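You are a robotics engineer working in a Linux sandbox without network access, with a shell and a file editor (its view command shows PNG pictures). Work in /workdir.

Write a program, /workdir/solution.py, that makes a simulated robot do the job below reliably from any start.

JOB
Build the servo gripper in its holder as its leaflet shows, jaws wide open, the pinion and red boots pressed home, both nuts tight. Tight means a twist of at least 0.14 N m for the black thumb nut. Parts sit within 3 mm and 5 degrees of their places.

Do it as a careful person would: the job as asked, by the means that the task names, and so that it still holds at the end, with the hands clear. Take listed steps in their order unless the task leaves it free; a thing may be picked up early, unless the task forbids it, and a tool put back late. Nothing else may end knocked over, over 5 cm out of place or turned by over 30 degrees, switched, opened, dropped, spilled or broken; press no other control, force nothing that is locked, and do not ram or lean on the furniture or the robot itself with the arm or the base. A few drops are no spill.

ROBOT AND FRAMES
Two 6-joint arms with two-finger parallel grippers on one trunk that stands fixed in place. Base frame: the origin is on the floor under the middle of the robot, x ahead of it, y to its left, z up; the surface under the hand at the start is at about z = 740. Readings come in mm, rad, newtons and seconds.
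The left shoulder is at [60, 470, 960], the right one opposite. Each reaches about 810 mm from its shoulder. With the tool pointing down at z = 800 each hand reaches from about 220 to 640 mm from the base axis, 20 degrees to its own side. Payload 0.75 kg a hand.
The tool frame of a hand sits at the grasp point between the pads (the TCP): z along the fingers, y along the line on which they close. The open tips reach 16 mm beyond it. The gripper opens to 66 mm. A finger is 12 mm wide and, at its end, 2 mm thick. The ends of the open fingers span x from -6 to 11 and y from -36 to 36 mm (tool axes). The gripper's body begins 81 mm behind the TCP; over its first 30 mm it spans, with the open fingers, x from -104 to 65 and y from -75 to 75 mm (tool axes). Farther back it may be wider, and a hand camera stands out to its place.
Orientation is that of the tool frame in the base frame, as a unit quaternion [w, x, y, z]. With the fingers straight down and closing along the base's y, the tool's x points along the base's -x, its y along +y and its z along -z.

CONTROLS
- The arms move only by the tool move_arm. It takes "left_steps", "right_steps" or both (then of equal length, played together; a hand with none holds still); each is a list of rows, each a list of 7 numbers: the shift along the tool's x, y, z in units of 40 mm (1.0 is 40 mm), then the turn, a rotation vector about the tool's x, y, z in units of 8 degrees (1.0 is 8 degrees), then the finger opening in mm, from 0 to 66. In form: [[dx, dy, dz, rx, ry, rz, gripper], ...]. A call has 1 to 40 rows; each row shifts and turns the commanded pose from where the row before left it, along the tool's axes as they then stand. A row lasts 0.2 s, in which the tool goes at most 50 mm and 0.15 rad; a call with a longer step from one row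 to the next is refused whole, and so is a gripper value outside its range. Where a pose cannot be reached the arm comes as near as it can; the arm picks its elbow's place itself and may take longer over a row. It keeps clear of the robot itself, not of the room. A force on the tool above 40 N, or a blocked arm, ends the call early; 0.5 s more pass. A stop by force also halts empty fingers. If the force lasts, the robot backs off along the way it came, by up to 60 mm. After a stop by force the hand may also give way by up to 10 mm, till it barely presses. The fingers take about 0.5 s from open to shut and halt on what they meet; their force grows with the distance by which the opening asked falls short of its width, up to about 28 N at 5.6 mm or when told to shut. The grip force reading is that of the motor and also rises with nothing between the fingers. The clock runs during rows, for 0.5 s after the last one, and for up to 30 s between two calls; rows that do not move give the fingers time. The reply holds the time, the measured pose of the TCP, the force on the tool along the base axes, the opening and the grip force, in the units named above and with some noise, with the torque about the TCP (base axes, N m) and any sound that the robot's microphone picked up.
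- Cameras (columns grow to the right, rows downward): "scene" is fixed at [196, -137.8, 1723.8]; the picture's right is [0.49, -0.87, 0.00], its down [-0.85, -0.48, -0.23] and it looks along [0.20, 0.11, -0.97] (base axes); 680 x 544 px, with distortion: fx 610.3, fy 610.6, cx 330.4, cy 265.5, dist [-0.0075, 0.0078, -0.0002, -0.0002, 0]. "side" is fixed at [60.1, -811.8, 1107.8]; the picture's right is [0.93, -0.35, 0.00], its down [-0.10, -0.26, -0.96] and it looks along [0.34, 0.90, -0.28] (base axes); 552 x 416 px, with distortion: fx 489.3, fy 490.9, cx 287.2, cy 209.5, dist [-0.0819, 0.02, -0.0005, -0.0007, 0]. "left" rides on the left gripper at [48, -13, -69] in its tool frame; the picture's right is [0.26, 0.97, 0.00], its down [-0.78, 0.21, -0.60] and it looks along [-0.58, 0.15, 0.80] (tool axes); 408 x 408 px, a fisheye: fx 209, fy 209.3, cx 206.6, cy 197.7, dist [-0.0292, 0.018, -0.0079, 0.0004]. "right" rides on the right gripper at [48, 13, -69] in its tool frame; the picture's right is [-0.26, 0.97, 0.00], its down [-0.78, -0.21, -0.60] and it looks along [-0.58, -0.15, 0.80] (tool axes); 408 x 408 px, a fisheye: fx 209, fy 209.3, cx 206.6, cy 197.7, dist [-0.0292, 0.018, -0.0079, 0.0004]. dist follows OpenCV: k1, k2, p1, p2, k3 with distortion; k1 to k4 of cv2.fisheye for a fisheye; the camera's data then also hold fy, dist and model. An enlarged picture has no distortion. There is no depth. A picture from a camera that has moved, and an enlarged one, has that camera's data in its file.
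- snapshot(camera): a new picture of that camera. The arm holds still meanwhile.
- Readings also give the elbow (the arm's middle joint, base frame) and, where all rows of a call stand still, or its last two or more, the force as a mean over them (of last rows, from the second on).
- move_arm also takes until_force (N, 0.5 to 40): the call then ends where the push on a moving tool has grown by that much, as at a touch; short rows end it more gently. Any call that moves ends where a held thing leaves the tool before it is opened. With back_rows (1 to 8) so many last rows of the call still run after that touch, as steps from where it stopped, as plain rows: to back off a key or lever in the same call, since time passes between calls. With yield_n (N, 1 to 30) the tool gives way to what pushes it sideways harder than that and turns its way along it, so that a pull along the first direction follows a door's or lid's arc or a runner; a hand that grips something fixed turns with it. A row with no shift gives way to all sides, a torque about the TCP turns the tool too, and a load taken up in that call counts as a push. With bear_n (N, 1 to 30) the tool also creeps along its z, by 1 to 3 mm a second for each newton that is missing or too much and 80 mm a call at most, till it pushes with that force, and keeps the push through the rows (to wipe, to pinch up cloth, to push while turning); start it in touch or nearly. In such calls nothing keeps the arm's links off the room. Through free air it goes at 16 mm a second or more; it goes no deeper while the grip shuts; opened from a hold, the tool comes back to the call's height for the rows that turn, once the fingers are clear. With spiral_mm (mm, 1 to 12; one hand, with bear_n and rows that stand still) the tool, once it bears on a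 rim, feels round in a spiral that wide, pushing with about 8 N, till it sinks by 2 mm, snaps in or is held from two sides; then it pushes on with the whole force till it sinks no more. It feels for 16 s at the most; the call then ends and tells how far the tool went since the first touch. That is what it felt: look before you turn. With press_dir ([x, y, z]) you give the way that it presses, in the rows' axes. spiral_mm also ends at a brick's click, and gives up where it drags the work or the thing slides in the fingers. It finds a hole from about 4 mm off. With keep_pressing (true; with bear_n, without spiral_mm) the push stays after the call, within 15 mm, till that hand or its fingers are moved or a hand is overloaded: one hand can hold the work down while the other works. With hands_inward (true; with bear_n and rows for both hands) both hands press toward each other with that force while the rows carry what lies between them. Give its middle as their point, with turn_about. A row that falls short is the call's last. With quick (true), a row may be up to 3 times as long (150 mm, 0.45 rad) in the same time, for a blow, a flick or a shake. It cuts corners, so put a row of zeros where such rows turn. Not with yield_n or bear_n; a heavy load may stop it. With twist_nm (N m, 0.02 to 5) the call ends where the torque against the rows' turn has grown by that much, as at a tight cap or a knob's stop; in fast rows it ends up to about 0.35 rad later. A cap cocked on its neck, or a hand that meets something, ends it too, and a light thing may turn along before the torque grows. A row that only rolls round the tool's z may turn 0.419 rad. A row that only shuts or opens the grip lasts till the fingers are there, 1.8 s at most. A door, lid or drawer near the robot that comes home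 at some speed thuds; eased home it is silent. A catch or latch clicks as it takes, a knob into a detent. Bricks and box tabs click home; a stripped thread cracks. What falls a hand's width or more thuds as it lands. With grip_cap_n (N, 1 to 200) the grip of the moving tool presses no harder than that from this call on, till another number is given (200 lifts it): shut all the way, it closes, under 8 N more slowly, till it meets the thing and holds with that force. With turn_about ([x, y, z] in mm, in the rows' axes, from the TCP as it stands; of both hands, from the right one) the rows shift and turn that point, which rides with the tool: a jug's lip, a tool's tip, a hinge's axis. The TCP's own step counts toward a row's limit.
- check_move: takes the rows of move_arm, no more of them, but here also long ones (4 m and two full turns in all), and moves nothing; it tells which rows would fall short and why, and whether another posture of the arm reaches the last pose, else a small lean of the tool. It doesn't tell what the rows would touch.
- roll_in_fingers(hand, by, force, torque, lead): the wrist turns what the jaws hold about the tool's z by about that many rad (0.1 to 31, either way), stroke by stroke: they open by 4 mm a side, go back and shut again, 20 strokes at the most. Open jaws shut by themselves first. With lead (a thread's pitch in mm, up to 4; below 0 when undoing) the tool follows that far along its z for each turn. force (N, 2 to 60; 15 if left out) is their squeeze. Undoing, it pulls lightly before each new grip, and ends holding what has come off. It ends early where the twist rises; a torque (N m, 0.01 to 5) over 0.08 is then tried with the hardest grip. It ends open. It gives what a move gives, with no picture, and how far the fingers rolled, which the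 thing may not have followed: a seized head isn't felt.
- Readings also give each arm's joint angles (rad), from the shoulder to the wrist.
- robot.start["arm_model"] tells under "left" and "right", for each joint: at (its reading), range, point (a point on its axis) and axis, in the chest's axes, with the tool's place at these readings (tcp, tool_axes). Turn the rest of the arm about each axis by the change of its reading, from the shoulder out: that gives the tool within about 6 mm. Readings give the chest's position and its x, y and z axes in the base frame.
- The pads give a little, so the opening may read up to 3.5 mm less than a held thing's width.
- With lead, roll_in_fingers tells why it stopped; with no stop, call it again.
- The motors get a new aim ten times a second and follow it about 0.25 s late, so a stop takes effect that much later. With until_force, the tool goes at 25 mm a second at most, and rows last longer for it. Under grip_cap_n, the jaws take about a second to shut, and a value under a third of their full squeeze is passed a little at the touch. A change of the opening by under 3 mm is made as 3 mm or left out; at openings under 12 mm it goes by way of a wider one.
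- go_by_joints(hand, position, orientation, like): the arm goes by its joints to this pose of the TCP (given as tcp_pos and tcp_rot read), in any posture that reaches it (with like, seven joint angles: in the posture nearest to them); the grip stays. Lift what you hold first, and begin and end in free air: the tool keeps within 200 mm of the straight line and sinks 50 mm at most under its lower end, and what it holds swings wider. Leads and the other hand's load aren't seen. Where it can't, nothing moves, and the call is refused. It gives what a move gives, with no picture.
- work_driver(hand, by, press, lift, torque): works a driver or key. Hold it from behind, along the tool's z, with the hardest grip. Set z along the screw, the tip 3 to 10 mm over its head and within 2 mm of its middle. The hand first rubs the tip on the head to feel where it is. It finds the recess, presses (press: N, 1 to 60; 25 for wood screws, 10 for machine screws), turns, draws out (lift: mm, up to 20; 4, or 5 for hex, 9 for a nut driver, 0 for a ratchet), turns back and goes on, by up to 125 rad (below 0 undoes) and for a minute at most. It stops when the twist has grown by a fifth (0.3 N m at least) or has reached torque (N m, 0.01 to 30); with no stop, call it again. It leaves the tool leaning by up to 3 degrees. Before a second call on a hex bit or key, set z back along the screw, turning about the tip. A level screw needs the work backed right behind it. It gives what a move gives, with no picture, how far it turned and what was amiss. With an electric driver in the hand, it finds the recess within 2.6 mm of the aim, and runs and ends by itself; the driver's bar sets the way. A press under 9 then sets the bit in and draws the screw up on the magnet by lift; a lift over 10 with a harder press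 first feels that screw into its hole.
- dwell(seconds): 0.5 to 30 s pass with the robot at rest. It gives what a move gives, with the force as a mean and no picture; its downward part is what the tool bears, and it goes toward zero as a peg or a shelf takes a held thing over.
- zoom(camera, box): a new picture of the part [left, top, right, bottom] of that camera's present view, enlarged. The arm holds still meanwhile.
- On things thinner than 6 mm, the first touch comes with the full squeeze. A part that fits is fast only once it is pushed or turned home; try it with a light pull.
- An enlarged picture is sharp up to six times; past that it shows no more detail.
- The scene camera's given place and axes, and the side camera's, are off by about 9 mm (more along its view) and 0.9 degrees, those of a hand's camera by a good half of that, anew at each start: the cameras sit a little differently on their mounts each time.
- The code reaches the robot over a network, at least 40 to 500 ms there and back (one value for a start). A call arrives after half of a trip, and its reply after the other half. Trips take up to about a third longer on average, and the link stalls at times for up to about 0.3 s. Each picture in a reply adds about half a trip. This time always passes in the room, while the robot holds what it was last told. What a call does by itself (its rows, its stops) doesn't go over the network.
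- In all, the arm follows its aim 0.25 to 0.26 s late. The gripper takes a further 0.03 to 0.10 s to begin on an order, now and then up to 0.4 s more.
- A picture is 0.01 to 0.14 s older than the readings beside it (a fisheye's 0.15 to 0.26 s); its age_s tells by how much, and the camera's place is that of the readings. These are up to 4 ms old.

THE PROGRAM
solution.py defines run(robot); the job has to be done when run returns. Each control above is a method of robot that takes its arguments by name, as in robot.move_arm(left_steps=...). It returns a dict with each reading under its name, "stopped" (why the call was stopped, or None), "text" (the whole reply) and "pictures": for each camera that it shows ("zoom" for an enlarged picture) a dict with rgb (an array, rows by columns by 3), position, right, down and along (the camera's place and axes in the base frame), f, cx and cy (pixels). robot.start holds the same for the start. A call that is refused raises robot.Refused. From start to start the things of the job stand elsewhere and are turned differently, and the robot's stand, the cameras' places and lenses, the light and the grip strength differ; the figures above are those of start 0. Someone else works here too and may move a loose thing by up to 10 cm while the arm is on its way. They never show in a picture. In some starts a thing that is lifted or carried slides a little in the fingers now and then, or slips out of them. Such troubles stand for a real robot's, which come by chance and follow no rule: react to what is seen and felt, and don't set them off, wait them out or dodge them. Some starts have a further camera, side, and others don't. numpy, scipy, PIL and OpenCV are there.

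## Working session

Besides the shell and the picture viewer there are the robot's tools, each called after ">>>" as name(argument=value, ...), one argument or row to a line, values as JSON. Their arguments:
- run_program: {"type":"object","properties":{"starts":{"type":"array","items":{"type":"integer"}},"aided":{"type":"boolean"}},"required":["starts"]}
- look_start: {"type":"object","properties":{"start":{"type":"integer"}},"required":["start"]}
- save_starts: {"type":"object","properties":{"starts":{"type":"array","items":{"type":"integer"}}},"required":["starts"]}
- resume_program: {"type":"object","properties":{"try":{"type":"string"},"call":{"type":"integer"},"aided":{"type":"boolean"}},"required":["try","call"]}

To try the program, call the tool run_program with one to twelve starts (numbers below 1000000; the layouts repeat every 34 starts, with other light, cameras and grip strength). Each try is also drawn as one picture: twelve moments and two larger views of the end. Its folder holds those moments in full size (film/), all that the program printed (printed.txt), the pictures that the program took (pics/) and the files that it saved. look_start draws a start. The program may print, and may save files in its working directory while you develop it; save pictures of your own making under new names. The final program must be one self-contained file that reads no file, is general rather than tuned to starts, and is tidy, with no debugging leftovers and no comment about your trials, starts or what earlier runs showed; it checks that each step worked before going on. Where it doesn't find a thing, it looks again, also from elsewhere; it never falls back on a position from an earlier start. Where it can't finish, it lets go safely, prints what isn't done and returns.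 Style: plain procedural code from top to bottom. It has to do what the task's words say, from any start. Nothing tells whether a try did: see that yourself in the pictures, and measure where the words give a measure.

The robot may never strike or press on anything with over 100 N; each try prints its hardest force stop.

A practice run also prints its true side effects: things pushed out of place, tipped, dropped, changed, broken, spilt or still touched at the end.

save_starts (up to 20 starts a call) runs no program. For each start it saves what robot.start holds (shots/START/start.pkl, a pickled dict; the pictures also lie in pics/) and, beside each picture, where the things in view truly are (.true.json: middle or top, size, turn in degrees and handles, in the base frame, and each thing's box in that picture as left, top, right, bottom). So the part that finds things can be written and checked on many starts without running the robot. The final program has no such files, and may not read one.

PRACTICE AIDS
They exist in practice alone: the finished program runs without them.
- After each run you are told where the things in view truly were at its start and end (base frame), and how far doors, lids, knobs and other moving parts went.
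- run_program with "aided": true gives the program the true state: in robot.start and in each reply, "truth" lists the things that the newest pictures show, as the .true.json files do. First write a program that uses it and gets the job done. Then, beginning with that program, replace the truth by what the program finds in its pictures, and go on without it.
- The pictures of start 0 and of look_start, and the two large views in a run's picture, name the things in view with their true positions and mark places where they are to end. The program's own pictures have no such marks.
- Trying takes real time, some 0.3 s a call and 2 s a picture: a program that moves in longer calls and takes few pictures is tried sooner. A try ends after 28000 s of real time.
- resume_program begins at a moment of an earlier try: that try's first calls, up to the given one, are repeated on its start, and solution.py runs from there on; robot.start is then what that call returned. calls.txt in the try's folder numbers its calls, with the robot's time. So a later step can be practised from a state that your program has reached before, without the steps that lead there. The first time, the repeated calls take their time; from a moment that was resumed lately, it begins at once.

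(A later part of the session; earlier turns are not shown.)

```bash
cd /workdir; cat src/d_vision.py src/e_arm.py src/f_calibration.py
```

```text
# ---------------------------------------------------------------------------
# Finding a known shape in a picture. A body is a pair (shape, pose).
# ---------------------------------------------------------------------------

def make_view(picture):
    """An enlarged picture with its lens and its colour gradients."""
    rgb = cv2.GaussianBlur(np.asarray(picture["rgb"], np.float32), (0, 0), 0.8)
    red, green, blue = np.moveaxis(rgb, 2, 0)
    tones = np.dstack([(red + green + blue) / 3, (red - green) * 0.9, (red + green - 2 * blue) * 0.5])
    level = cv2.GaussianBlur(tones[..., 0], (0, 0), 7)[..., None] + 25
    gradients = np.dstack([cv2.Sobel(tones, cv2.CV_32F, 1, 0), cv2.Sobel(tones, cv2.CV_32F, 0, 1)]) / (8 * level)
    grain = float(np.median(np.linalg.norm(gradients[::3, ::3], axis=2)))
    return {"rgb": rgb, "gradients": gradients, "faint": 0.003 + 1.5 * grain,
            "f": picture["f"], "centre": np.array([picture["cx"], picture["cy"]]),
            "size": np.array(rgb.shape[1::-1])}


def project(view, points):
    """Pixels of points that are given in the camera's frame."""
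    return points[..., :2] / np.maximum(points[..., 2:], 1e-3) * view["f"] + view["centre"]


def sample(image, pixels):
    pixels = np.asarray(pixels, np.float32)
    flat = pixels.reshape(-1, 2)
    padded = np.vstack([flat, np.zeros((-len(flat) % 256 + 256, 2), np.float32)]).reshape(-1, 256, 2)
    values = cv2.remap(image, padded, None, cv2.INTER_LINEAR, borderMode=cv2.BORDER_REPLICATE)
    return values.reshape(-1, *image.shape[2:])[:len(flat)].reshape(*pixels.shape[:-1], *image.shape[2:])


def in_picture(view, points, margin=3):
    pixels = project(view, points)
    return (points[:, 2] > 10) & np.all((pixels > margin) & (pixels < view["size"] - 1 - margin), axis=1)


def blocked(bodies, points, grow=-0.2):
    """Whether the bodies stand between the camera and each point (all in the camera's frame)."""
    result = np.zeros(len(points), bool)
    for shape, pose in bodies:
        planes, starts = shape["solids"]
        normals = planes[:, :3] @ pose[:3, :3].T
        at_camera = planes[:, 3] - normals @ pose[:3, 3] - grow
        rate = points @ normals.T
        rate[np.abs(rate) < 1e-9] = 1e-9
        crossing = -at_camera / rate
        enter = np.maximum.reduceat(np.where(rate < 0, crossing, 0), starts, axis=1)
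        leave = np.minimum.reduceat(np.where(rate > 0, crossing, 1), starts, axis=1)
        result |= np.any(np.maximum(enter, 0) < np.minimum(leave, 1), axis=1)
    return result


def seen_edges(view, bodies, screens=(), most=600):
    """Edge samples of the bodies that nothing hides, in the camera's frame."""
    edges = []
    for shape, pose in bodies:
        eye = inverse(pose)[:3, 3]
        own = [shape["edges"]]
        for x, y, radius, z0, z1 in shape["rounds"]:
            away = np.hypot(eye[0] - x, eye[1] - y)
            if away > 1.2 * radius:
                for side in (-1, 1):
                    a = np.arctan2(eye[1] - y, eye[0] - x) + side * np.arccos(radius / away)
                    foot = [x + radius * np.cos(a), y + radius * np.sin(a)]
                    own.append(segment([*foot, z0], [*foot, z1]))
        own = np.vstack(own)
        edges.append(np.hstack([apply(pose, own[:, :3]), own[:, 3:] @ pose[:3, :3].T]))
    edges = np.vstack(edges)
    edges = edges[in_picture(view, edges[:, :3])]
    edges = edges[np.linalg.norm(np.cross(unit(edges[:, :3]), edges[:, 3:]), axis=1) > 0.25]
    edges = edges[::1 + len(edges) // (3 * most)]
    edges = edges[~blocked(bodies, edges[:, :3])]
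    edges = edges[~blocked(screens, edges[:, :3], grow=0.6)]
    return edges[::1 + len(edges) // (2 * most)]


def edge_pixels(view, edges):
    """Where the edge samples lie in the picture, and their normals there."""
    pixels = project(view, edges[:, :3])
    along = unit(project(view, edges[:, :3] + 0.1 * edges[:, 3:]) - pixels)
    return pixels, along[:, ::-1] * [1, -1]


def edge_strength(view, pixels, normals):
    """Change of colour across the normals, and the part of it that runs the wrong way."""
    gradient = np.concatenate([sample(view["gradients"][..., :3], pixels),
                               sample(view["gradients"][..., 3:], pixels)], axis=-1)
    nx, ny = normals[..., :1], normals[..., 1:]
    across = np.linalg.norm(gradient[..., :3] * nx + gradient[..., 3:] * ny, axis=-1)
    along = np.linalg.norm(gradient[..., :3] * ny - gradient[..., 3:] * nx, axis=-1)
    return across, along


def match_edges(view, pixels, normals, reach):
    """For each sample the offset to the likeliest edge along its normal, and its merit."""
    offsets = np.arange(-24, 25) * max(0.5, reach / 20)
    offsets = offsets[np.abs(offsets) <= reach + 1]
    across, along = edge_strength(view, pixels[:, None] + offsets[:, None] * normals[:, None], normals[:, None])
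    clear = np.maximum(across - 1.3 * along, 0)
    merit = clear ** 2 / (clear ** 2 + view["faint"] ** 2) * (0.75 + 0.25 * clear / (clear + 8 * view["faint"]))
    merit[:, 1:-1] *= (across[:, 1:-1] >= across[:, :-2]) & (across[:, 1:-1] >= across[:, 2:])
    merit[:, [0, -1]] = 0
    best = np.clip(np.argmax(merit * np.exp(-(offsets / reach) ** 2), axis=1), 1, len(offsets) - 2)
    rows = np.arange(len(pixels))
    before, at, after = (across[rows, best + k] for k in (-1, 0, 1))
    fine = np.clip((before - after) / (2 * np.minimum(before - 2 * at + after, -1e-9)), -0.5, 0.5)
    return offsets[best] + fine * (offsets[1] - offsets[0]), merit[rows, best]


def pixel_slopes(view, points, normals, pivot):
    """How far samples move along their normals for small shifts and turns about the pivot."""
    depth = points[:, 2:]
    pull = np.hstack([normals, -np.sum(normals * points[:, :2], axis=1, keepdims=True) / depth]) * view["f"] / depth
    return np.hstack([pull @ pivot[:3, :3], np.cross(points - pivot[:3, 3], pull) @ pivot[:3, :3]])


def fit_edges(view, bodies, pivot, doubt, screens=(), start=None, reaches=(9, 6, 4, 3, 2, 2)):
    """Move the bodies as one, about the pivot, till their edges lie on the picture's.

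    All poses are in the camera's frame. doubt is the covariance of the given place, along the
    pivot's axes. Gives the motion, the share of edges found, and the information that they hold.
    """
    motion, trust = np.eye(4) if start is None else start, np.linalg.inv(doubt)
    result = {"motion": motion, "six": np.zeros(6), "found": 0.0, "count": 0, "information": np.zeros((6, 6))}
    for reach in reaches:
        edges = seen_edges(view, [(shape, motion @ pose) for shape, pose in bodies], screens)
        if len(edges) < 12:
            return dict(result, found=0.0)
        pixels, normals = edge_pixels(view, edges)
        offset, merit = match_edges(view, pixels, normals, reach)
        slopes = pixel_slopes(view, edges[:, :3], normals, motion @ pivot)
        so_far = to_six(inverse(pivot) @ motion @ pivot)
        worth = min(1.0, 40 / len(edges)) / max(0.5, reach / 5) ** 2
        step = np.zeros(6)
        for width in (1.2, 0.8, 0.6, 0.5):
            left_over = (offset - slopes @ step) / max(width * reach, 1.2)
            weight = worth * merit * np.maximum(1 - left_over ** 2, 0) ** 2
            information = slopes.T @ (slopes * weight[:, None])
            step = np.linalg.solve(information + trust, slopes.T @ (weight * offset) - trust @ so_far)
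        motion = motion @ pivot @ from_six(step) @ inverse(pivot)
        near = np.exp(-((offset - slopes @ step) / 1.3) ** 2)
        result = {"motion": motion, "six": to_six(inverse(pivot) @ motion @ pivot),
                  "found": float(np.mean(merit * near)), "count": len(edges), "information": information}
    return result


def direction_maps(view, coarse):
    """For eight edge directions, how well an edge near each pixel agrees (every coarse-th pixel)."""
    if ("maps", coarse) not in view:
        gx, gy = view["gradients"][..., :3], view["gradients"][..., 3:]
        xx, xy, yy = (gx * gx).sum(2), (gx * gy).sum(2), (gy * gy).sum(2)
        maps = []
        for a in np.arange(8) * np.pi / 8:
            across = xx * np.cos(a) ** 2 + xy * np.sin(2 * a) + yy * np.sin(a) ** 2
            clear = np.maximum(across - 4 * (xx + yy - across), 0).astype(np.float32)
            merit = cv2.dilate(clear / (clear + (2 * view["faint"]) ** 2), np.ones((coarse | 1, coarse | 1)))
            maps.append(cv2.GaussianBlur(merit, (0, 0), 0.6 * coarse)[::coarse, ::coarse])
        view["maps", coarse] = np.array(maps, np.float32)
    return view["maps", coarse]


def best_shift(view, pixels, normals, radius, coarse=3):
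    """The shift in the picture, within the radius, that puts the most samples on edges."""
    span = int(radius / coarse) + 1
    maps = np.pad(direction_maps(view, coarse), ((0, 0), (span, span + 1), (span, span + 1)))
    bins = np.round(np.arctan2(normals[:, 1], normals[:, 0]) * 8 / np.pi).astype(int) % 8
    score = np.zeros((2 * span + 1, 2 * span + 1), np.float32)
    for (column, row), which in zip(np.round(pixels / coarse).astype(int), bins):
        score += maps[which, row:row + 2 * span + 1, column:column + 2 * span + 1]
    steps = np.arange(-span, span + 1)
    score *= (1 - 0.12 * (steps[:, None] ** 2 + steps ** 2) / span ** 2) / len(pixels)
    row, column = np.unravel_index(np.argmax(score), score.shape)
    return np.array([steps[column], steps[row]]) * coarse, float(score[row, column])


def locate(view, bodies, pivot, doubt, screens=(), starts=None, radius=0.0, keep=3):
    """Like fit_edges, from several starting motions, each first slid by up to radius mm."""
    trials = []
    for start in starts or [np.eye(4)]:
        edges = seen_edges(view, [(shape, start @ pose) for shape, pose in bodies], screens, most=150)
        if len(edges) < 12:
            continue
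        middle = np.median(edges[:, :3], axis=0)
        moved, score = best_shift(view, *edge_pixels(view, edges), radius * view["f"] / middle[2])
        target = unit(middle + [*(moved * middle[2] / view["f"]), 0]) * np.linalg.norm(middle)
        trials.append((score, shift(target - middle) @ start))
    trials.sort(key=lambda trial: -trial[0])
    fits = [fit_edges(view, bodies, pivot, doubt, screens, start) for _, start in trials[:keep]]
    fits.append(fit_edges(view, bodies, pivot, doubt, screens, (starts or [None])[0]))
    return max(fits, key=lambda fit: fit["found"] * min(1.0, fit["count"] / 40))


# ---------------------------------------------------------------------------
# The arm's kinematics. Six joint angles, from the shoulder to the wrist.
# ---------------------------------------------------------------------------

HANDS = ("left", "right")
UPPER_ARM, FOREARM, HAND_LENGTH, ELBOW_BEND = 305.9, 300.0, 199.7, 0.196


def about_z(angle):
    c, s = np.cos(angle), np.sin(angle)
    return np.array([[c, -s, 0], [s, c, 0], [0, 0, 1]])


def about_y(angle):
    c, s = np.cos(angle), np.sin(angle)
    return np.array([[c, 0, s], [0, 1, 0], [-s, 0, c]])


def arm_frames(arm, joints):
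    """The tool's pose, and the axis of each joint with a point on it."""
    way, shoulder = arm["way"], arm["shoulder"]
    base = about_z(way * joints[0])
    elbow = shoulder + (base @ about_y(joints[1] + ELBOW_BEND))[:, 2] * UPPER_ARM
    fore = base @ about_y(joints[1] + joints[2])
    wrist = elbow + fore[:, 2] * FOREARM
    rolled = fore @ about_z(way * joints[3])
    pose = np.eye(4)
    pose[:3, :3] = rolled @ about_y(joints[4]) @ about_z(way * joints[5])
    pose[:3, 3] = wrist + pose[:3, 2] * HAND_LENGTH
    axes = np.array([way * UP, base[:, 1], base[:, 1], way * fore[:, 2], rolled[:, 1], way * pose[:3, 2]])
    return pose, axes, np.array([shoulder, shoulder, elbow, wrist, wrist, wrist])


def tool_pose(arm, joints):
    return arm_frames(arm, joints)[0]


def jacobian(arm, joints):
    """Shift (mm) and turn (rad) of the tool, along the base axes, for each joint."""
    pose, axes, points = arm_frames(arm, joints)
    return np.vstack([np.cross(axes, pose[:3, 3] - points).T, axes.T])


def wrist_of(arm, pose):
    """Where the wrist is for a pose of the tool, or for an array of them, from the shoulder."""
    return pose[..., :3, 3] - pose[..., :3, 2] * HAND_LENGTH - arm["shoulder"]


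def joints_for(arm, pose):
    """The elbow-up posture for a pose, or for an array of them; out of reach, the arm is stretched."""
    x, y, z = np.moveaxis(wrist_of(arm, pose), -1, 0)
    reach = np.clip(np.sqrt(x * x + y * y + z * z), 60, UPPER_ARM + FOREARM - 0.5)
    heading, slope = np.arctan2(y, x), np.arctan2(np.hypot(x, y), z)
    upper = slope - np.arccos((UPPER_ARM ** 2 + reach ** 2 - FOREARM ** 2) / (2 * UPPER_ARM * reach))
    fore = slope + np.arccos((FOREARM ** 2 + reach ** 2 - UPPER_ARM ** 2) / (2 * FOREARM * reach))
    first, second, third = (np.moveaxis(pose[..., row, :3], -1, 0) for row in range(3))
    ahead = np.cos(heading) * first + np.sin(heading) * second
    across = np.cos(heading) * second - np.sin(heading) * first
    over, along = np.cos(fore) * ahead - np.sin(fore) * third, np.sin(fore) * ahead + np.cos(fore) * third
    way = arm["way"]
    return np.stack([way * heading, upper - ELBOW_BEND, fore - upper + ELBOW_BEND,
                     way * np.arctan2(across[2], over[2]), np.arccos(np.clip(along[2], -1, 1)),
                     way * np.arctan2(along[1], -along[0])], axis=-1)


# ---------------------------------------------------------------------------
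# Where everything truly is. One estimate holds the holder's place, each camera's
# mounting and each arm's errors; pictures of known shapes refine it.
# ---------------------------------------------------------------------------

UNKNOWNS = {"holder": slice(0, 4), "scene": slice(4, 10),
            "left": slice(10, 16), "left joints": slice(16, 22), "left play": slice(22, 28), "left base": slice(28, 31),
            "right": slice(31, 37), "right joints": slice(37, 43), "right play": slice(43, 49), "right base": slice(49, 52)}
JOINT_OFFSETS = np.array([1.6, 0.6, 0.8, 5.0, 2.5, 5.0]) * DEG
JOINT_PLAY = np.array([0.001, 0.0015, 0.002, 0.004, 0.004, 0.004])
ARM_PLAY = spread(0.3, 0.1)
TABLE_HEIGHT = 740.0


def camera_pose(picture):
    pose = shift(picture["position"])
    left, _, right = np.linalg.svd(np.column_stack([picture["right"], picture["down"], picture["along"]]))
    pose[:3, :3] = left @ right
    return pose


def read_pose(reply, hand):
    w, *vector = unit(reply[hand + "_tcp_rot"])
    return shift(reply[hand + "_tcp_pos"]) @ turn(unit(vector) * 2 * np.arctan2(np.linalg.norm(vector), w))


def start_work(robot):
    """Everything that the program keeps track of."""
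    start = robot.start
    chest = np.array(start["chest position"])
    lenses = {name: {"pose": camera_pose(picture), "f": picture["f"], "fisheye": name in HANDS,
                     "centre": np.array([picture["cx"], picture["cy"]]), "size": picture["rgb"].shape[1::-1]}
              for name, picture in start["pictures"].items()}
    work = {"robot": robot, "lenses": lenses, "parts": [], "arms": {}, "touched": False, "fixtures": [], "heard": "",
            "before": None, "estimate": np.zeros(52)}
    work["estimate"][2] = TABLE_HEIGHT
    for hand, way in zip(HANDS, SIDES):
        model = start["arm_model"][hand]
        arm = {"hand": hand, "way": way, "shoulder": chest + model["point"][1], "base": np.zeros(3),
               "limits": np.delete(model["range"], 2, axis=0), "grip": start[hand + "_opening"],
               "mount": inverse(read_pose(start, hand)) @ lenses[hand]["pose"], "slack": np.zeros(6),
               "holds": None, "bound": False, "looseness": 2.0, "looked from": np.zeros(6), "joints": np.zeros(6)}
        work["arms"][hand] = arm
        take_readings(arm, start)
        arm["slack"] = np.zeros(6)
    of_arm = [*np.diag(spread([4, 4, 9], 0.45)), *JOINT_OFFSETS ** 2, *JOINT_PLAY ** 2, 25, 25, 2]
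    work["doubt"] = np.diag([900, 900, 4, 0.1, *np.diag(spread([6, 6, 14], 0.7)), *of_arm, *of_arm])
    return work


def take_readings(arm, reply):
    """The pose reading is finer than the joint readings, except for its turn."""
    hand = arm["hand"]
    joints = np.delete(reply[hand + "_joint angles"], 2)
    error = to_six(read_pose(reply, hand) @ inverse(tool_pose(arm, joints)))
    error[:3] = reply[hand + "_tcp_pos"] + arm["base"] - tool_pose(arm, joints)[:3, 3]
    scale = np.array([1, 1, 1, 80, 80, 80]) / 0.06
    slopes = jacobian(arm, joints) * scale[:, None]
    joints = joints + np.linalg.solve(slopes.T @ slopes + np.eye(6) / 0.0006 ** 2, slopes.T @ (error * scale))
    arm["slack"], arm["joints"] = arm["slack"] + arm["joints"] - joints, joints
    arm["opening"] = reply[hand + "_opening"]
    arm["force"], arm["torque"] = np.array(reply[hand + "_wrist_force"]), np.array(reply[hand + "_torque"])


def known(work, name, estimate=None):
    return (work["estimate"] if estimate is None else estimate)[UNKNOWNS[name]]


def holder_pose(work, estimate=None):
    x, y, z, yaw = known(work, "holder", estimate)
    return shift(x, y, z) @ turn_z(yaw)


def table_height(work):
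    return known(work, "holder")[2]


def joint_errors(work, arm, estimate=None):
    return known(work, arm["hand"] + " joints", estimate) + known(work, arm["hand"] + " play", estimate)


def true_joints(work, arm):
    return arm["joints"] + joint_errors(work, arm)


def loosen(work, arm, joints):
    """What was learnt about the play in an arm's joints fades as they move to these angles."""
    kept, play = np.exp(-np.linalg.norm(joints - arm["looked from"]) / 0.4), UNKNOWNS[arm["hand"] + " play"]
    work["estimate"][play] *= kept
    work["doubt"][play] *= kept
    work["doubt"][:, play] *= kept
    work["doubt"][play, play] += (1 - kept ** 2) * np.diag(JOINT_PLAY * arm["looseness"]) ** 2
    arm["looked from"] = joints


def true_tool(work, arm):
    return tool_pose(arm, true_joints(work, arm))


def true_mount(work, arm, estimate=None):
    return arm["mount"] @ from_six(known(work, arm["hand"], estimate))


def true_camera(work, view, estimate=None):
    """The true pose of the camera that took a view."""
    name = view["camera"]
    if name not in HANDS:
        return view["pose"] @ from_six(known(work, name, estimate))
    arm = work["arms"][name]
    tool = tool_pose(arm, view["joints"] + joint_errors(work, arm, estimate))
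    return shift(known(work, name + " base", estimate) - arm["base"]) @ tool @ true_mount(work, arm, estimate)


def take_view(work, camera, points=None, margin=8.0):
    """An enlarged picture that holds the given points of the room, or all that the camera sees."""
    lens, arm = work["lenses"][camera], work["arms"].get(camera)
    view = {"camera": camera, "pose": lens["pose"], "joints": arm["joints"] if arm else None}
    border = 60 if arm else 0
    low, high = np.array([border, border]), np.array(lens["size"]) - border
    if points is not None:
        points = apply(inverse(true_camera(work, view)), points)
        sideways = np.linalg.norm(points[:, :2], axis=1, keepdims=True) + 1e-9
        angle = np.arctan2(sideways, points[:, 2:])
        pixels = points[:, :2] / sideways * lens["f"] * (angle if arm else np.tan(np.minimum(angle, 1.4)))
        pixels = np.clip(pixels + lens["centre"], low, high)
        half = np.maximum(np.ptp(pixels, axis=0) / 2 + margin * lens["f"] / np.linalg.norm(points, axis=1).mean(), 34)
        middle = np.clip((pixels.min(axis=0) + pixels.max(axis=0)) / 2, low + 34, high - 34)
        low, high = np.maximum(middle - half, low), np.minimum(middle + half, high)
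    picture = work["robot"].zoom(camera=camera, box=[int(v) for v in (*low, *high)])["pictures"]["zoom"]
    view.update(make_view(picture), pose=camera_pose(picture))
    if arm:
        loosen(work, arm, arm["joints"])
    return view


def placed(pose, bodies):
    return [(shape, pose @ own) for shape, own in bodies]


def refine(work, view, bodies, pose_for, play, screens=(), least=0.4):
    """Fit bodies whose pose before the camera follows from the estimate, and learn from the fit."""
    estimate, doubt = work["estimate"], work["doubt"]
    pose = pose_for(estimate)
    back = inverse(pose)
    slopes = np.column_stack([to_six(back @ pose_for(estimate + step)) / 1e-4 for step in np.eye(len(estimate)) * 1e-4])
    expected = slopes @ doubt @ slopes.T + play
    radius = 2.5 * np.sqrt(np.trace(expected[:3, :3]))
    count = int(np.clip(4 * radius, 6, 90))
    guesses = np.random.default_rng(0).multivariate_normal(np.zeros(6), 2 * (expected + expected.T) / 2, count)
    starts = [np.eye(4)] + [pose @ from_six(guess) @ back for guess in guesses]
    fit = locate(view, placed(pose, bodies), pose, expected, screens, starts, 1.4 * radius, keep=1 + count // 12)
    fit["surprise"], fit["seen"] = fit["six"] @ np.linalg.solve(expected, fit["six"]), fit["motion"] @ pose
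    fit["good"] = fit["found"] > least and fit["count"] > 25 and fit["surprise"] < 45
    note("refine", view["camera"], "found %.2f n %d surprise %.1f" % (fit["found"], fit["count"], fit["surprise"]), six(from_six(fit["six"])))  #D
    sketch(view, "refine", placed(fit["motion"] @ pose, bodies), screens)  #D
    if fit["good"]:
        gain, information = doubt @ slopes.T, fit["information"]
        work["estimate"] = estimate + gain @ np.linalg.solve(expected, fit["six"])
        doubt = doubt - gain @ information @ np.linalg.solve(np.eye(6) + expected @ information, gain.T)
        work["doubt"] = (doubt + doubt.T) / 2
        for hand, arm in work["arms"].items():
            base = known(work, hand + " base").copy()
            arm.update(shoulder=arm["shoulder"] + base - arm["base"], base=base)
    return fit


def hand_screens(work, view, load=True):
    """The fingers, and what they hold, in the frame of their own camera."""
    arm = work["arms"].get(view["camera"])
    if arm is None:
        return []
    tool = inverse(true_mount(work, arm))
    screens = finger_bodies(tool, arm["opening"])
    if load and arm["holds"]:
        screens.append((SHAPES[arm["holds"]["kind"]], tool @ arm["in hand"]))
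    return screens


def look_at_fingers(work, arm):
    """Learn how the hand's camera sits, from the open fingers."""
    bodies = finger_bodies(np.eye(4), arm["opening"])
    tips = [[x, side * 45, z] for side in SIDES for x, z in ((12, 16), (-8, -8))]
    view = take_view(work, arm["hand"], apply(true_tool(work, arm), tips), margin=10)
    return refine(work, view, bodies, lambda estimate: inverse(true_mount(work, arm, estimate)),
                  spread(0.4, 0.3))["good"]


def built_bodies(work, but=None):
    """The holder, the housing and the parts that are built in, in the housing's frame."""
    return [(SHAPES["holder"], np.eye(4)), (SHAPES["housing"], np.eye(4))] + [
        (SHAPES[part["kind"]], part["seat"]) for part in work["parts"] if part["state"] == "built" and part is not but]


def loose_bodies(work, but=None):
    return [(SHAPES[part["kind"]], part["pose"]) for part in work["parts"]
            if part["state"] == "loose" and part["pose"] is not None and part is not but]


def housing_touched(work):
    """The housing may have slid in its holder."""
    work["touched"] = True
    work["doubt"][UNKNOWNS["holder"], UNKNOWNS["holder"]] += np.diag([0.8, 0.8, 0.0, 0.8 * DEG]) ** 2


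def look_at_housing(work, camera):
    """Refine the estimate by a picture of the housing and of what is rigid with it."""
    rigid = ["housing", "plate", "cover"] + ([] if work["touched"] else ["holder"])
    is_rigid = [any(shape is SHAPES[kind] for kind in rigid) for shape, _ in built_bodies(work)]
    bodies = list(itertools.compress(built_bodies(work), is_rigid))
    others = list(itertools.compress(built_bodies(work), np.logical_not(is_rigid)))
    unsure = np.diag(work["doubt"])[UNKNOWNS[camera + " joints"]].max() > (1.8 * DEG) ** 2 if camera in HANDS else True
    corners = np.vstack([apply(holder_pose(work) @ pose, shape["corners"]) for shape, pose in bodies])
    view = take_view(work, camera, corners, 25 if unsure else 6)
    screens = placed(inverse(true_camera(work, view)), placed(holder_pose(work), others) + loose_bodies(work))
    return refine(work, view, bodies,
                  lambda estimate: inverse(true_camera(work, view, estimate)) @ holder_pose(work, estimate),
                  ARM_PLAY, screens + hand_screens(work, view))
```

```bash
cd /workdir; cat src/g_motion.py 
```

```text
# ---------------------------------------------------------------------------
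# Moving. A joint stands still until its command leads it by the friction band,
# so each command is sent that far ahead, in the direction that the joint goes.
# ---------------------------------------------------------------------------

FRICTION_BAND = np.array([0.002, 0.0165, 0.006, 0.003, 0.004, 0.003])
RESTING_LEAD = FRICTION_BAND * [1, 0.7, 1, 1, 1, 1]
STIFFNESS = np.array([75, 245, 225, 60, 70, 10]) * 1000.0
LANDING_SCATTER = np.array([0.0008, 0.001, 0.004, 0.002, 0.0015, 0.002])
SAFE_REACH = 592.0
WIDE_OPEN = 66.0
ROW_UNITS = np.array([40, 40, 40, 8 * DEG, 8 * DEG, 8 * DEG])


class Slipped(Exception):
    """The part has left the fingers."""


def point_slopes(arm, joints, point):
    """The Jacobian for a point that rides with the tool."""
    slopes = jacobian(arm, joints)
    slopes[:3] += np.cross(slopes[3:].T, tool_pose(arm, joints)[:3, :3] @ point).T
    return slopes


def pressing_lead(arm, newtons, point=TIP):
    """How far each command has to lead its joint for the point to press straight down."""
    return -newtons * point_slopes(arm, arm["joints"], point)[2] / STIFFNESS


def send(work, arm, commands, grip, **options):
    """Play joint commands, one to a row. Gives why it stopped, or None.

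    Rows are relative, so the arm's slack (how far its command leads it) is kept count of.
    Unless the hand is bound by what it touches, the slack lies within the friction band.
    """
    before = arm["joints"]
    poses = [tool_pose(arm, joints) for joints in [before + arm["slack"], *commands]]
    rows = []
    for start, end, opening in zip(poses, poses[1:], np.broadcast_to(grip, len(commands))):
        step = to_six(inverse(start) @ end)
        count = int(max(np.linalg.norm(step[:3]) / 48, np.linalg.norm(step[3:]) / 0.14)) + 1
        stages = [between(start, end, share) for share in np.linspace(0, 1, count + 1)]
        rows += [[*map(float, to_six(inverse(a) @ b) / ROW_UNITS), float(np.clip(opening, 0, WIDE_OPEN))]
                 for a, b in zip(stages, stages[1:])]
    for first in range(0, len(rows), 40):
        reply = work["robot"].move_arm(**{arm["hand"] + "_steps": rows[first:first + 40]}, **options)
        for each in work["arms"].values():
            take_readings(each, reply)
        work["heard"] += reply.get("heard") or ""
        if reply["stopped"]:
            break
    arm["grip"], arm["slack"] = rows[-1][6], commands[-1] - arm["joints"]
    if reply["stopped"]:
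        arm["slack"] = pressing_lead(arm, max(arm["force"][2], 0))
    if arm["force"][2] < 9 and not arm["bound"]:
        arm["slack"] = np.clip(arm["slack"], -FRICTION_BAND, FRICTION_BAND)
    if arm["holds"] and arm["grip"] == 0 and (arm["opening"] < arm["width"] / 2 or "left the tool" in (reply["stopped"] or "")):
        raise Slipped
    return reply["stopped"]


def leads_for(arm, path):
    """For each step of a path in joint angles, the lead that overcomes the friction."""
    lead, leads = np.clip(arm["slack"], -RESTING_LEAD, RESTING_LEAD), []
    for row in range(1, len(path)):
        ahead = path[min(row + 1, len(path) - 1)] - path[row - 1]
        lead = np.where(np.abs(ahead) > 0.0003, np.sign(ahead) * FRICTION_BAND, lead)
        leads.append(lead)
    return np.array(leads)


def follow(work, arm, path, grip=None, **options):
    """Go through true joint angles, one to a row."""
    path = np.vstack([arm["joints"], np.array(path) - joint_errors(work, arm)])
    leads = leads_for(arm, path)
    stopped = send(work, arm, path[1:] + leads, arm["grip"] if grip is None else grip, **options)
    if not stopped and arm["force"][2] < 6.5 and not arm["bound"]:
        trust = np.clip(np.abs(arm["joints"] - path[0]) / 0.012, 0, 0.6) + 0.4 * (np.abs(path[-1] - path[0]).max() > 0.25)
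        arm["slack"] += trust * (leads[-1] - arm["slack"])
    return stopped


def paced(arm, joints_at, pace, least=1):
    """Joint angles along a way that runs from 0 to 1, at no more than pace mm a row, eased at both ends."""
    shares = np.linspace(0, 1, 25)
    joints = np.unwrap([joints_at(share) for share in shares], axis=0)
    poses = [tool_pose(arm, q) for q in joints]
    steps = np.array([to_six(inverse(a) @ b) for a, b in zip(poses, poses[1:])])
    effort = np.max([np.linalg.norm(steps[:, :3], axis=1) / pace,
                     np.linalg.norm(steps[:, 3:], axis=1) / min(0.115, pace / 150),
                     np.abs(np.diff(joints, axis=0)).max(axis=1) / 0.2], axis=0)
    effort = np.concatenate([[0], np.cumsum(effort + 1e-9)])
    speeds = np.ones(max(least, int(np.ceil(effort[-1] + (1 if effort[-1] > 3 else 0)))))
    speeds[[0, -1]] = 0.5 if effort[-1] > 3 else 1
    along = np.interp(np.cumsum(speeds) / speeds.sum() * effort[-1], effort, shares)
    return np.column_stack([np.interp(along, shares, column) for column in joints.T])


def within_reach(arm, pose, reach=SAFE_REACH):
    """The pose, drawn level toward the shoulder as far as the reach needs."""
    wrist = wrist_of(arm, pose)
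    excess = np.hypot(*wrist[:2]) - np.sqrt(max(reach ** 2 - wrist[2] ** 2, 1))
    return shift(-max(excess, 0) * unit(wrist * [1, 1, 0])) @ pose


def reachable_joints(arm, pose):
    return joints_for(arm, within_reach(arm, pose, UPPER_ARM + FOREARM - 3))


def straight(arm, start, end, pace):
    return paced(arm, lambda share: reachable_joints(arm, between(start, end, share)), pace)


def glide(work, arm, pose, pace=12.0, **options):
    """Straight to a true pose of the tool."""
    return follow(work, arm, straight(arm, true_tool(work, arm), pose, pace), **options)


def miss(work, arm, pose, point=None):
    """How far the point (by default between the fingertips) and the tool's turn are from the pose."""
    tool, point = true_tool(work, arm), TIP if point is None else point
    return apply(pose, point) - apply(tool, point), to_six(pose @ inverse(tool))[3:]


def sparing_step(arm, slopes, wanted):
    """The joint step for a small motion. Each joint that moves lands a little off, so those that can be spared stay put."""
    choices = []
    for moving in itertools.product((0, 1), repeat=6):
        free = slopes * moving
        step = np.linalg.solve(free.T @ free + 900 * np.eye(6), free.T @ wanted)
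        scatter = LANDING_SCATTER * np.where(step * arm["slack"] > 0, 1.0, 1.5) * np.linalg.norm(free, axis=0)
        choices.append((np.sum((slopes @ step - wanted) ** 2) + np.sum(scatter ** 2), step))
    return min(choices, key=lambda choice: choice[0])[1]


def nudge(work, arm, pose, point=TIP, pace=5.0, grip=None):
    """A short move."""
    joints, scale = true_joints(work, arm), 1 / np.array([0.4, 0.4, 1.0, 0.7 * DEG, 0.7 * DEG, 0.4 * DEG])
    offset, angle = miss(work, arm, pose, point)
    step = sparing_step(arm, point_slopes(arm, joints, point) * scale[:, None], np.concatenate([offset, angle]) * scale)
    if np.abs(step).max() > 0.06:
        return glide(work, arm, pose, pace, grip=grip)
    count = int(np.linalg.norm(offset) / pace) + 1
    return follow(work, arm, [joints + step * (row + 1) / count for row in range(count)], grip)


def take_aim(work, arm, pose, point, mm, radius):
    """Hover where a stroke of the shoulder alone leads to the pose, true to so many mm within the radius of the point."""
    scale = np.array([1 / mm, 1 / mm, 0, 0.25 / mm / DEG, 0.25 / mm / DEG, radius / mm])
    for attempt in range(12):
        joints = true_joints(work, arm)
        slopes, wanted = point_slopes(arm, joints, point), np.concatenate(miss(work, arm, pose, point))
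        swing = slopes[:, 1] / slopes[2, 1]
        left_over = (wanted - swing * wanted[2]) * scale
        note(" aim", (wanted - swing * wanted[2])[:2].round(2), (wanted[3:] / DEG).round(1), "h %.1f" % -wanted[2])  #D
        if np.linalg.norm(left_over) < 1.2 + 0.12 * attempt and 1 < -wanted[2] < 8:
            return
        step = sparing_step(arm, (slopes - np.outer(swing, slopes[2])) * scale[:, None], left_over)
        height = slopes[2] @ step - wanted[2]
        if not 2 < height < 7:
            step[1] = (4 - height) / slopes[2, 1]
        follow(work, arm, [joints + step])


def swing_by(work, arm, height, point):
    """Up or down by the shoulder alone, which keeps the tool on one arc."""
    joints, count = true_joints(work, arm), int(abs(height) / 3) + 1
    step = np.eye(6)[1] * height / point_slopes(arm, joints, point)[2, 1]
    return follow(work, arm, [joints + step * (row + 1) / count for row in range(count)])


def rub(work, arm, pose, point, radius, newtons=3.0):
    """Bear down lightly and circle in on the pose. The shoulder only presses; the other joints steer."""
    joints, steers = true_joints(work, arm), np.array([1, 0, 1, 1, 1, 1])
    scale = np.array([1, 1, 3, 30, 30, 10 + radius])
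    slopes = point_slopes(arm, joints, point) * steers * scale[:, None]
    offset, angle = miss(work, arm, pose, point)
    path = [arm["joints"]]
    for row in range(24):
        circling = 2.2 * (1 - row / 23) * np.array([np.cos(1.1 * row), np.sin(1.1 * row)])
        wanted = np.array([*(offset[:2] + circling), 0, 0, 0, angle[2]]) * scale
        path.append(arm["joints"] + np.linalg.solve(slopes.T @ slopes + 300 * np.eye(6), slopes.T @ wanted))
    leads = np.where(steers, leads_for(arm, np.array(path)), FRICTION_BAND) + pressing_lead(arm, newtons, point)
    return send(work, arm, path[1:] + leads, arm["grip"])


def sink(work, arm, pose, heights, point=TIP, grip=None):
    """Down to heights over a pose, stage by stage. Tells whether each stage was reached."""
    for height in heights:
        stopped = nudge(work, arm, lifted(pose, height), point, grip=grip)
        offset, angle = miss(work, arm, lifted(pose, height), point)
        note("sink", height, offset.round(1), (angle / DEG).round(1), arm["force"].round())  #D
        if stopped or arm["force"][2] > 9:
            return False
    return offset[2] > -2


def set_grip(work, arm, opening, rows=1, **options):
    send(work, arm, [arm["joints"] + arm["slack"]] * rows, opening, **options)
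    return arm["opening"]


def press_down(work, arm, newtons, point):
    """Press straight down where the hand is."""
    arm["bound"] = True
    lead = pressing_lead(arm, newtons, point)
    start, end = arm["joints"] + arm["slack"], arm["joints"] + lead + np.sign(lead) * FRICTION_BAND * [0, 1, 0, 0, 0, 0]
    return send(work, arm, [(start + end) / 2, end, end], arm["grip"])


def ease_off(work, arm):
    """Take back whatever push the hand has, without moving it."""
    send(work, arm, [arm["joints"] + arm["slack"] * share for share in (0.5, 0)], arm["grip"])


def lowest_point(arm, pose):
    points = [HAND_POINTS, finger_points(arm["opening"])[::7]]
    if arm["holds"]:
        points.append(apply(arm["in hand"], SHAPES[arm["holds"]["kind"]]["corners"]))
    return (np.vstack(points) @ pose[2, :3]).min() + pose[2, 3]


def travel_height(work):
    tops = [apply(pose, shape["corners"])[:, 2].max() for shape, pose in built_bodies(work)]
    return table_height(work) + max(tops) + 18


def at_travel_height(work, arm, pose):
    return within_reach(arm, lifted(pose, max(0.0, travel_height(work) - lowest_point(arm, pose))))


def rise(work, arm):
    """Straight up till hand and load clear everything on the table."""
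    for _ in range(3):
        start = true_tool(work, arm)
        if lowest_point(arm, start) > travel_height(work) - 7:
            break
        glide(work, arm, at_travel_height(work, arm, start), 18.0)


def travel(work, arm, pose, grip=None):
    """Up, over by the joints, and down to the pose."""
    rise(work, arm)
    first, last = at_travel_height(work, arm, true_tool(work, arm)), at_travel_height(work, arm, pose)
    begin, end = reachable_joints(arm, first), reachable_joints(arm, last)
    loosen(work, arm, end)
    begin[5] += 2 * np.pi * np.round((true_joints(work, arm)[5] - begin[5]) / (2 * np.pi))

    def over(share):
        joints = begin + share * (end - begin)
        raised_joints = reachable_joints(arm, at_travel_height(work, arm, tool_pose(arm, joints)))
        return joints + wrap(raised_joints - joints)

    legs = [paced(arm, over, 38.0)]
    if np.linalg.norm(last[:3, 3] - pose[:3, 3]) > 1:
        legs.append(straight(arm, last, pose, 18.0))
    stopped = follow(work, arm, np.vstack([*legs, legs[-1][-1]]), grip)
    if stopped or np.linalg.norm(miss(work, arm, pose)[0]) > 12:  #D
        note("TRAVEL SHORT", stopped, miss(work, arm, pose))  #D
    return stopped


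def tool_along(heading, lean, flipped=False):
    """The tool pointing down, leaning toward the heading; flipped, its camera is on the upper side."""
    return turn_z(heading) @ turn_y(np.pi - lean) @ turn_z(np.pi * flipped)


def park(work, arm):
    """Out of the way of the other arm and of the scene camera."""
    place = arm["shoulder"] + [235, 0, 70]
    pose = shift(place) @ tool_along(0, 0)
    if np.linalg.norm(true_tool(work, arm)[:3, 3] - place) > 40:
        travel(work, arm, pose, None if arm["holds"] else WIDE_OPEN)


def make_room(work, arm=None):
    """Park every arm but the given one."""
    for other in work["arms"].values():
        if other is not arm:
            park(work, other)
```

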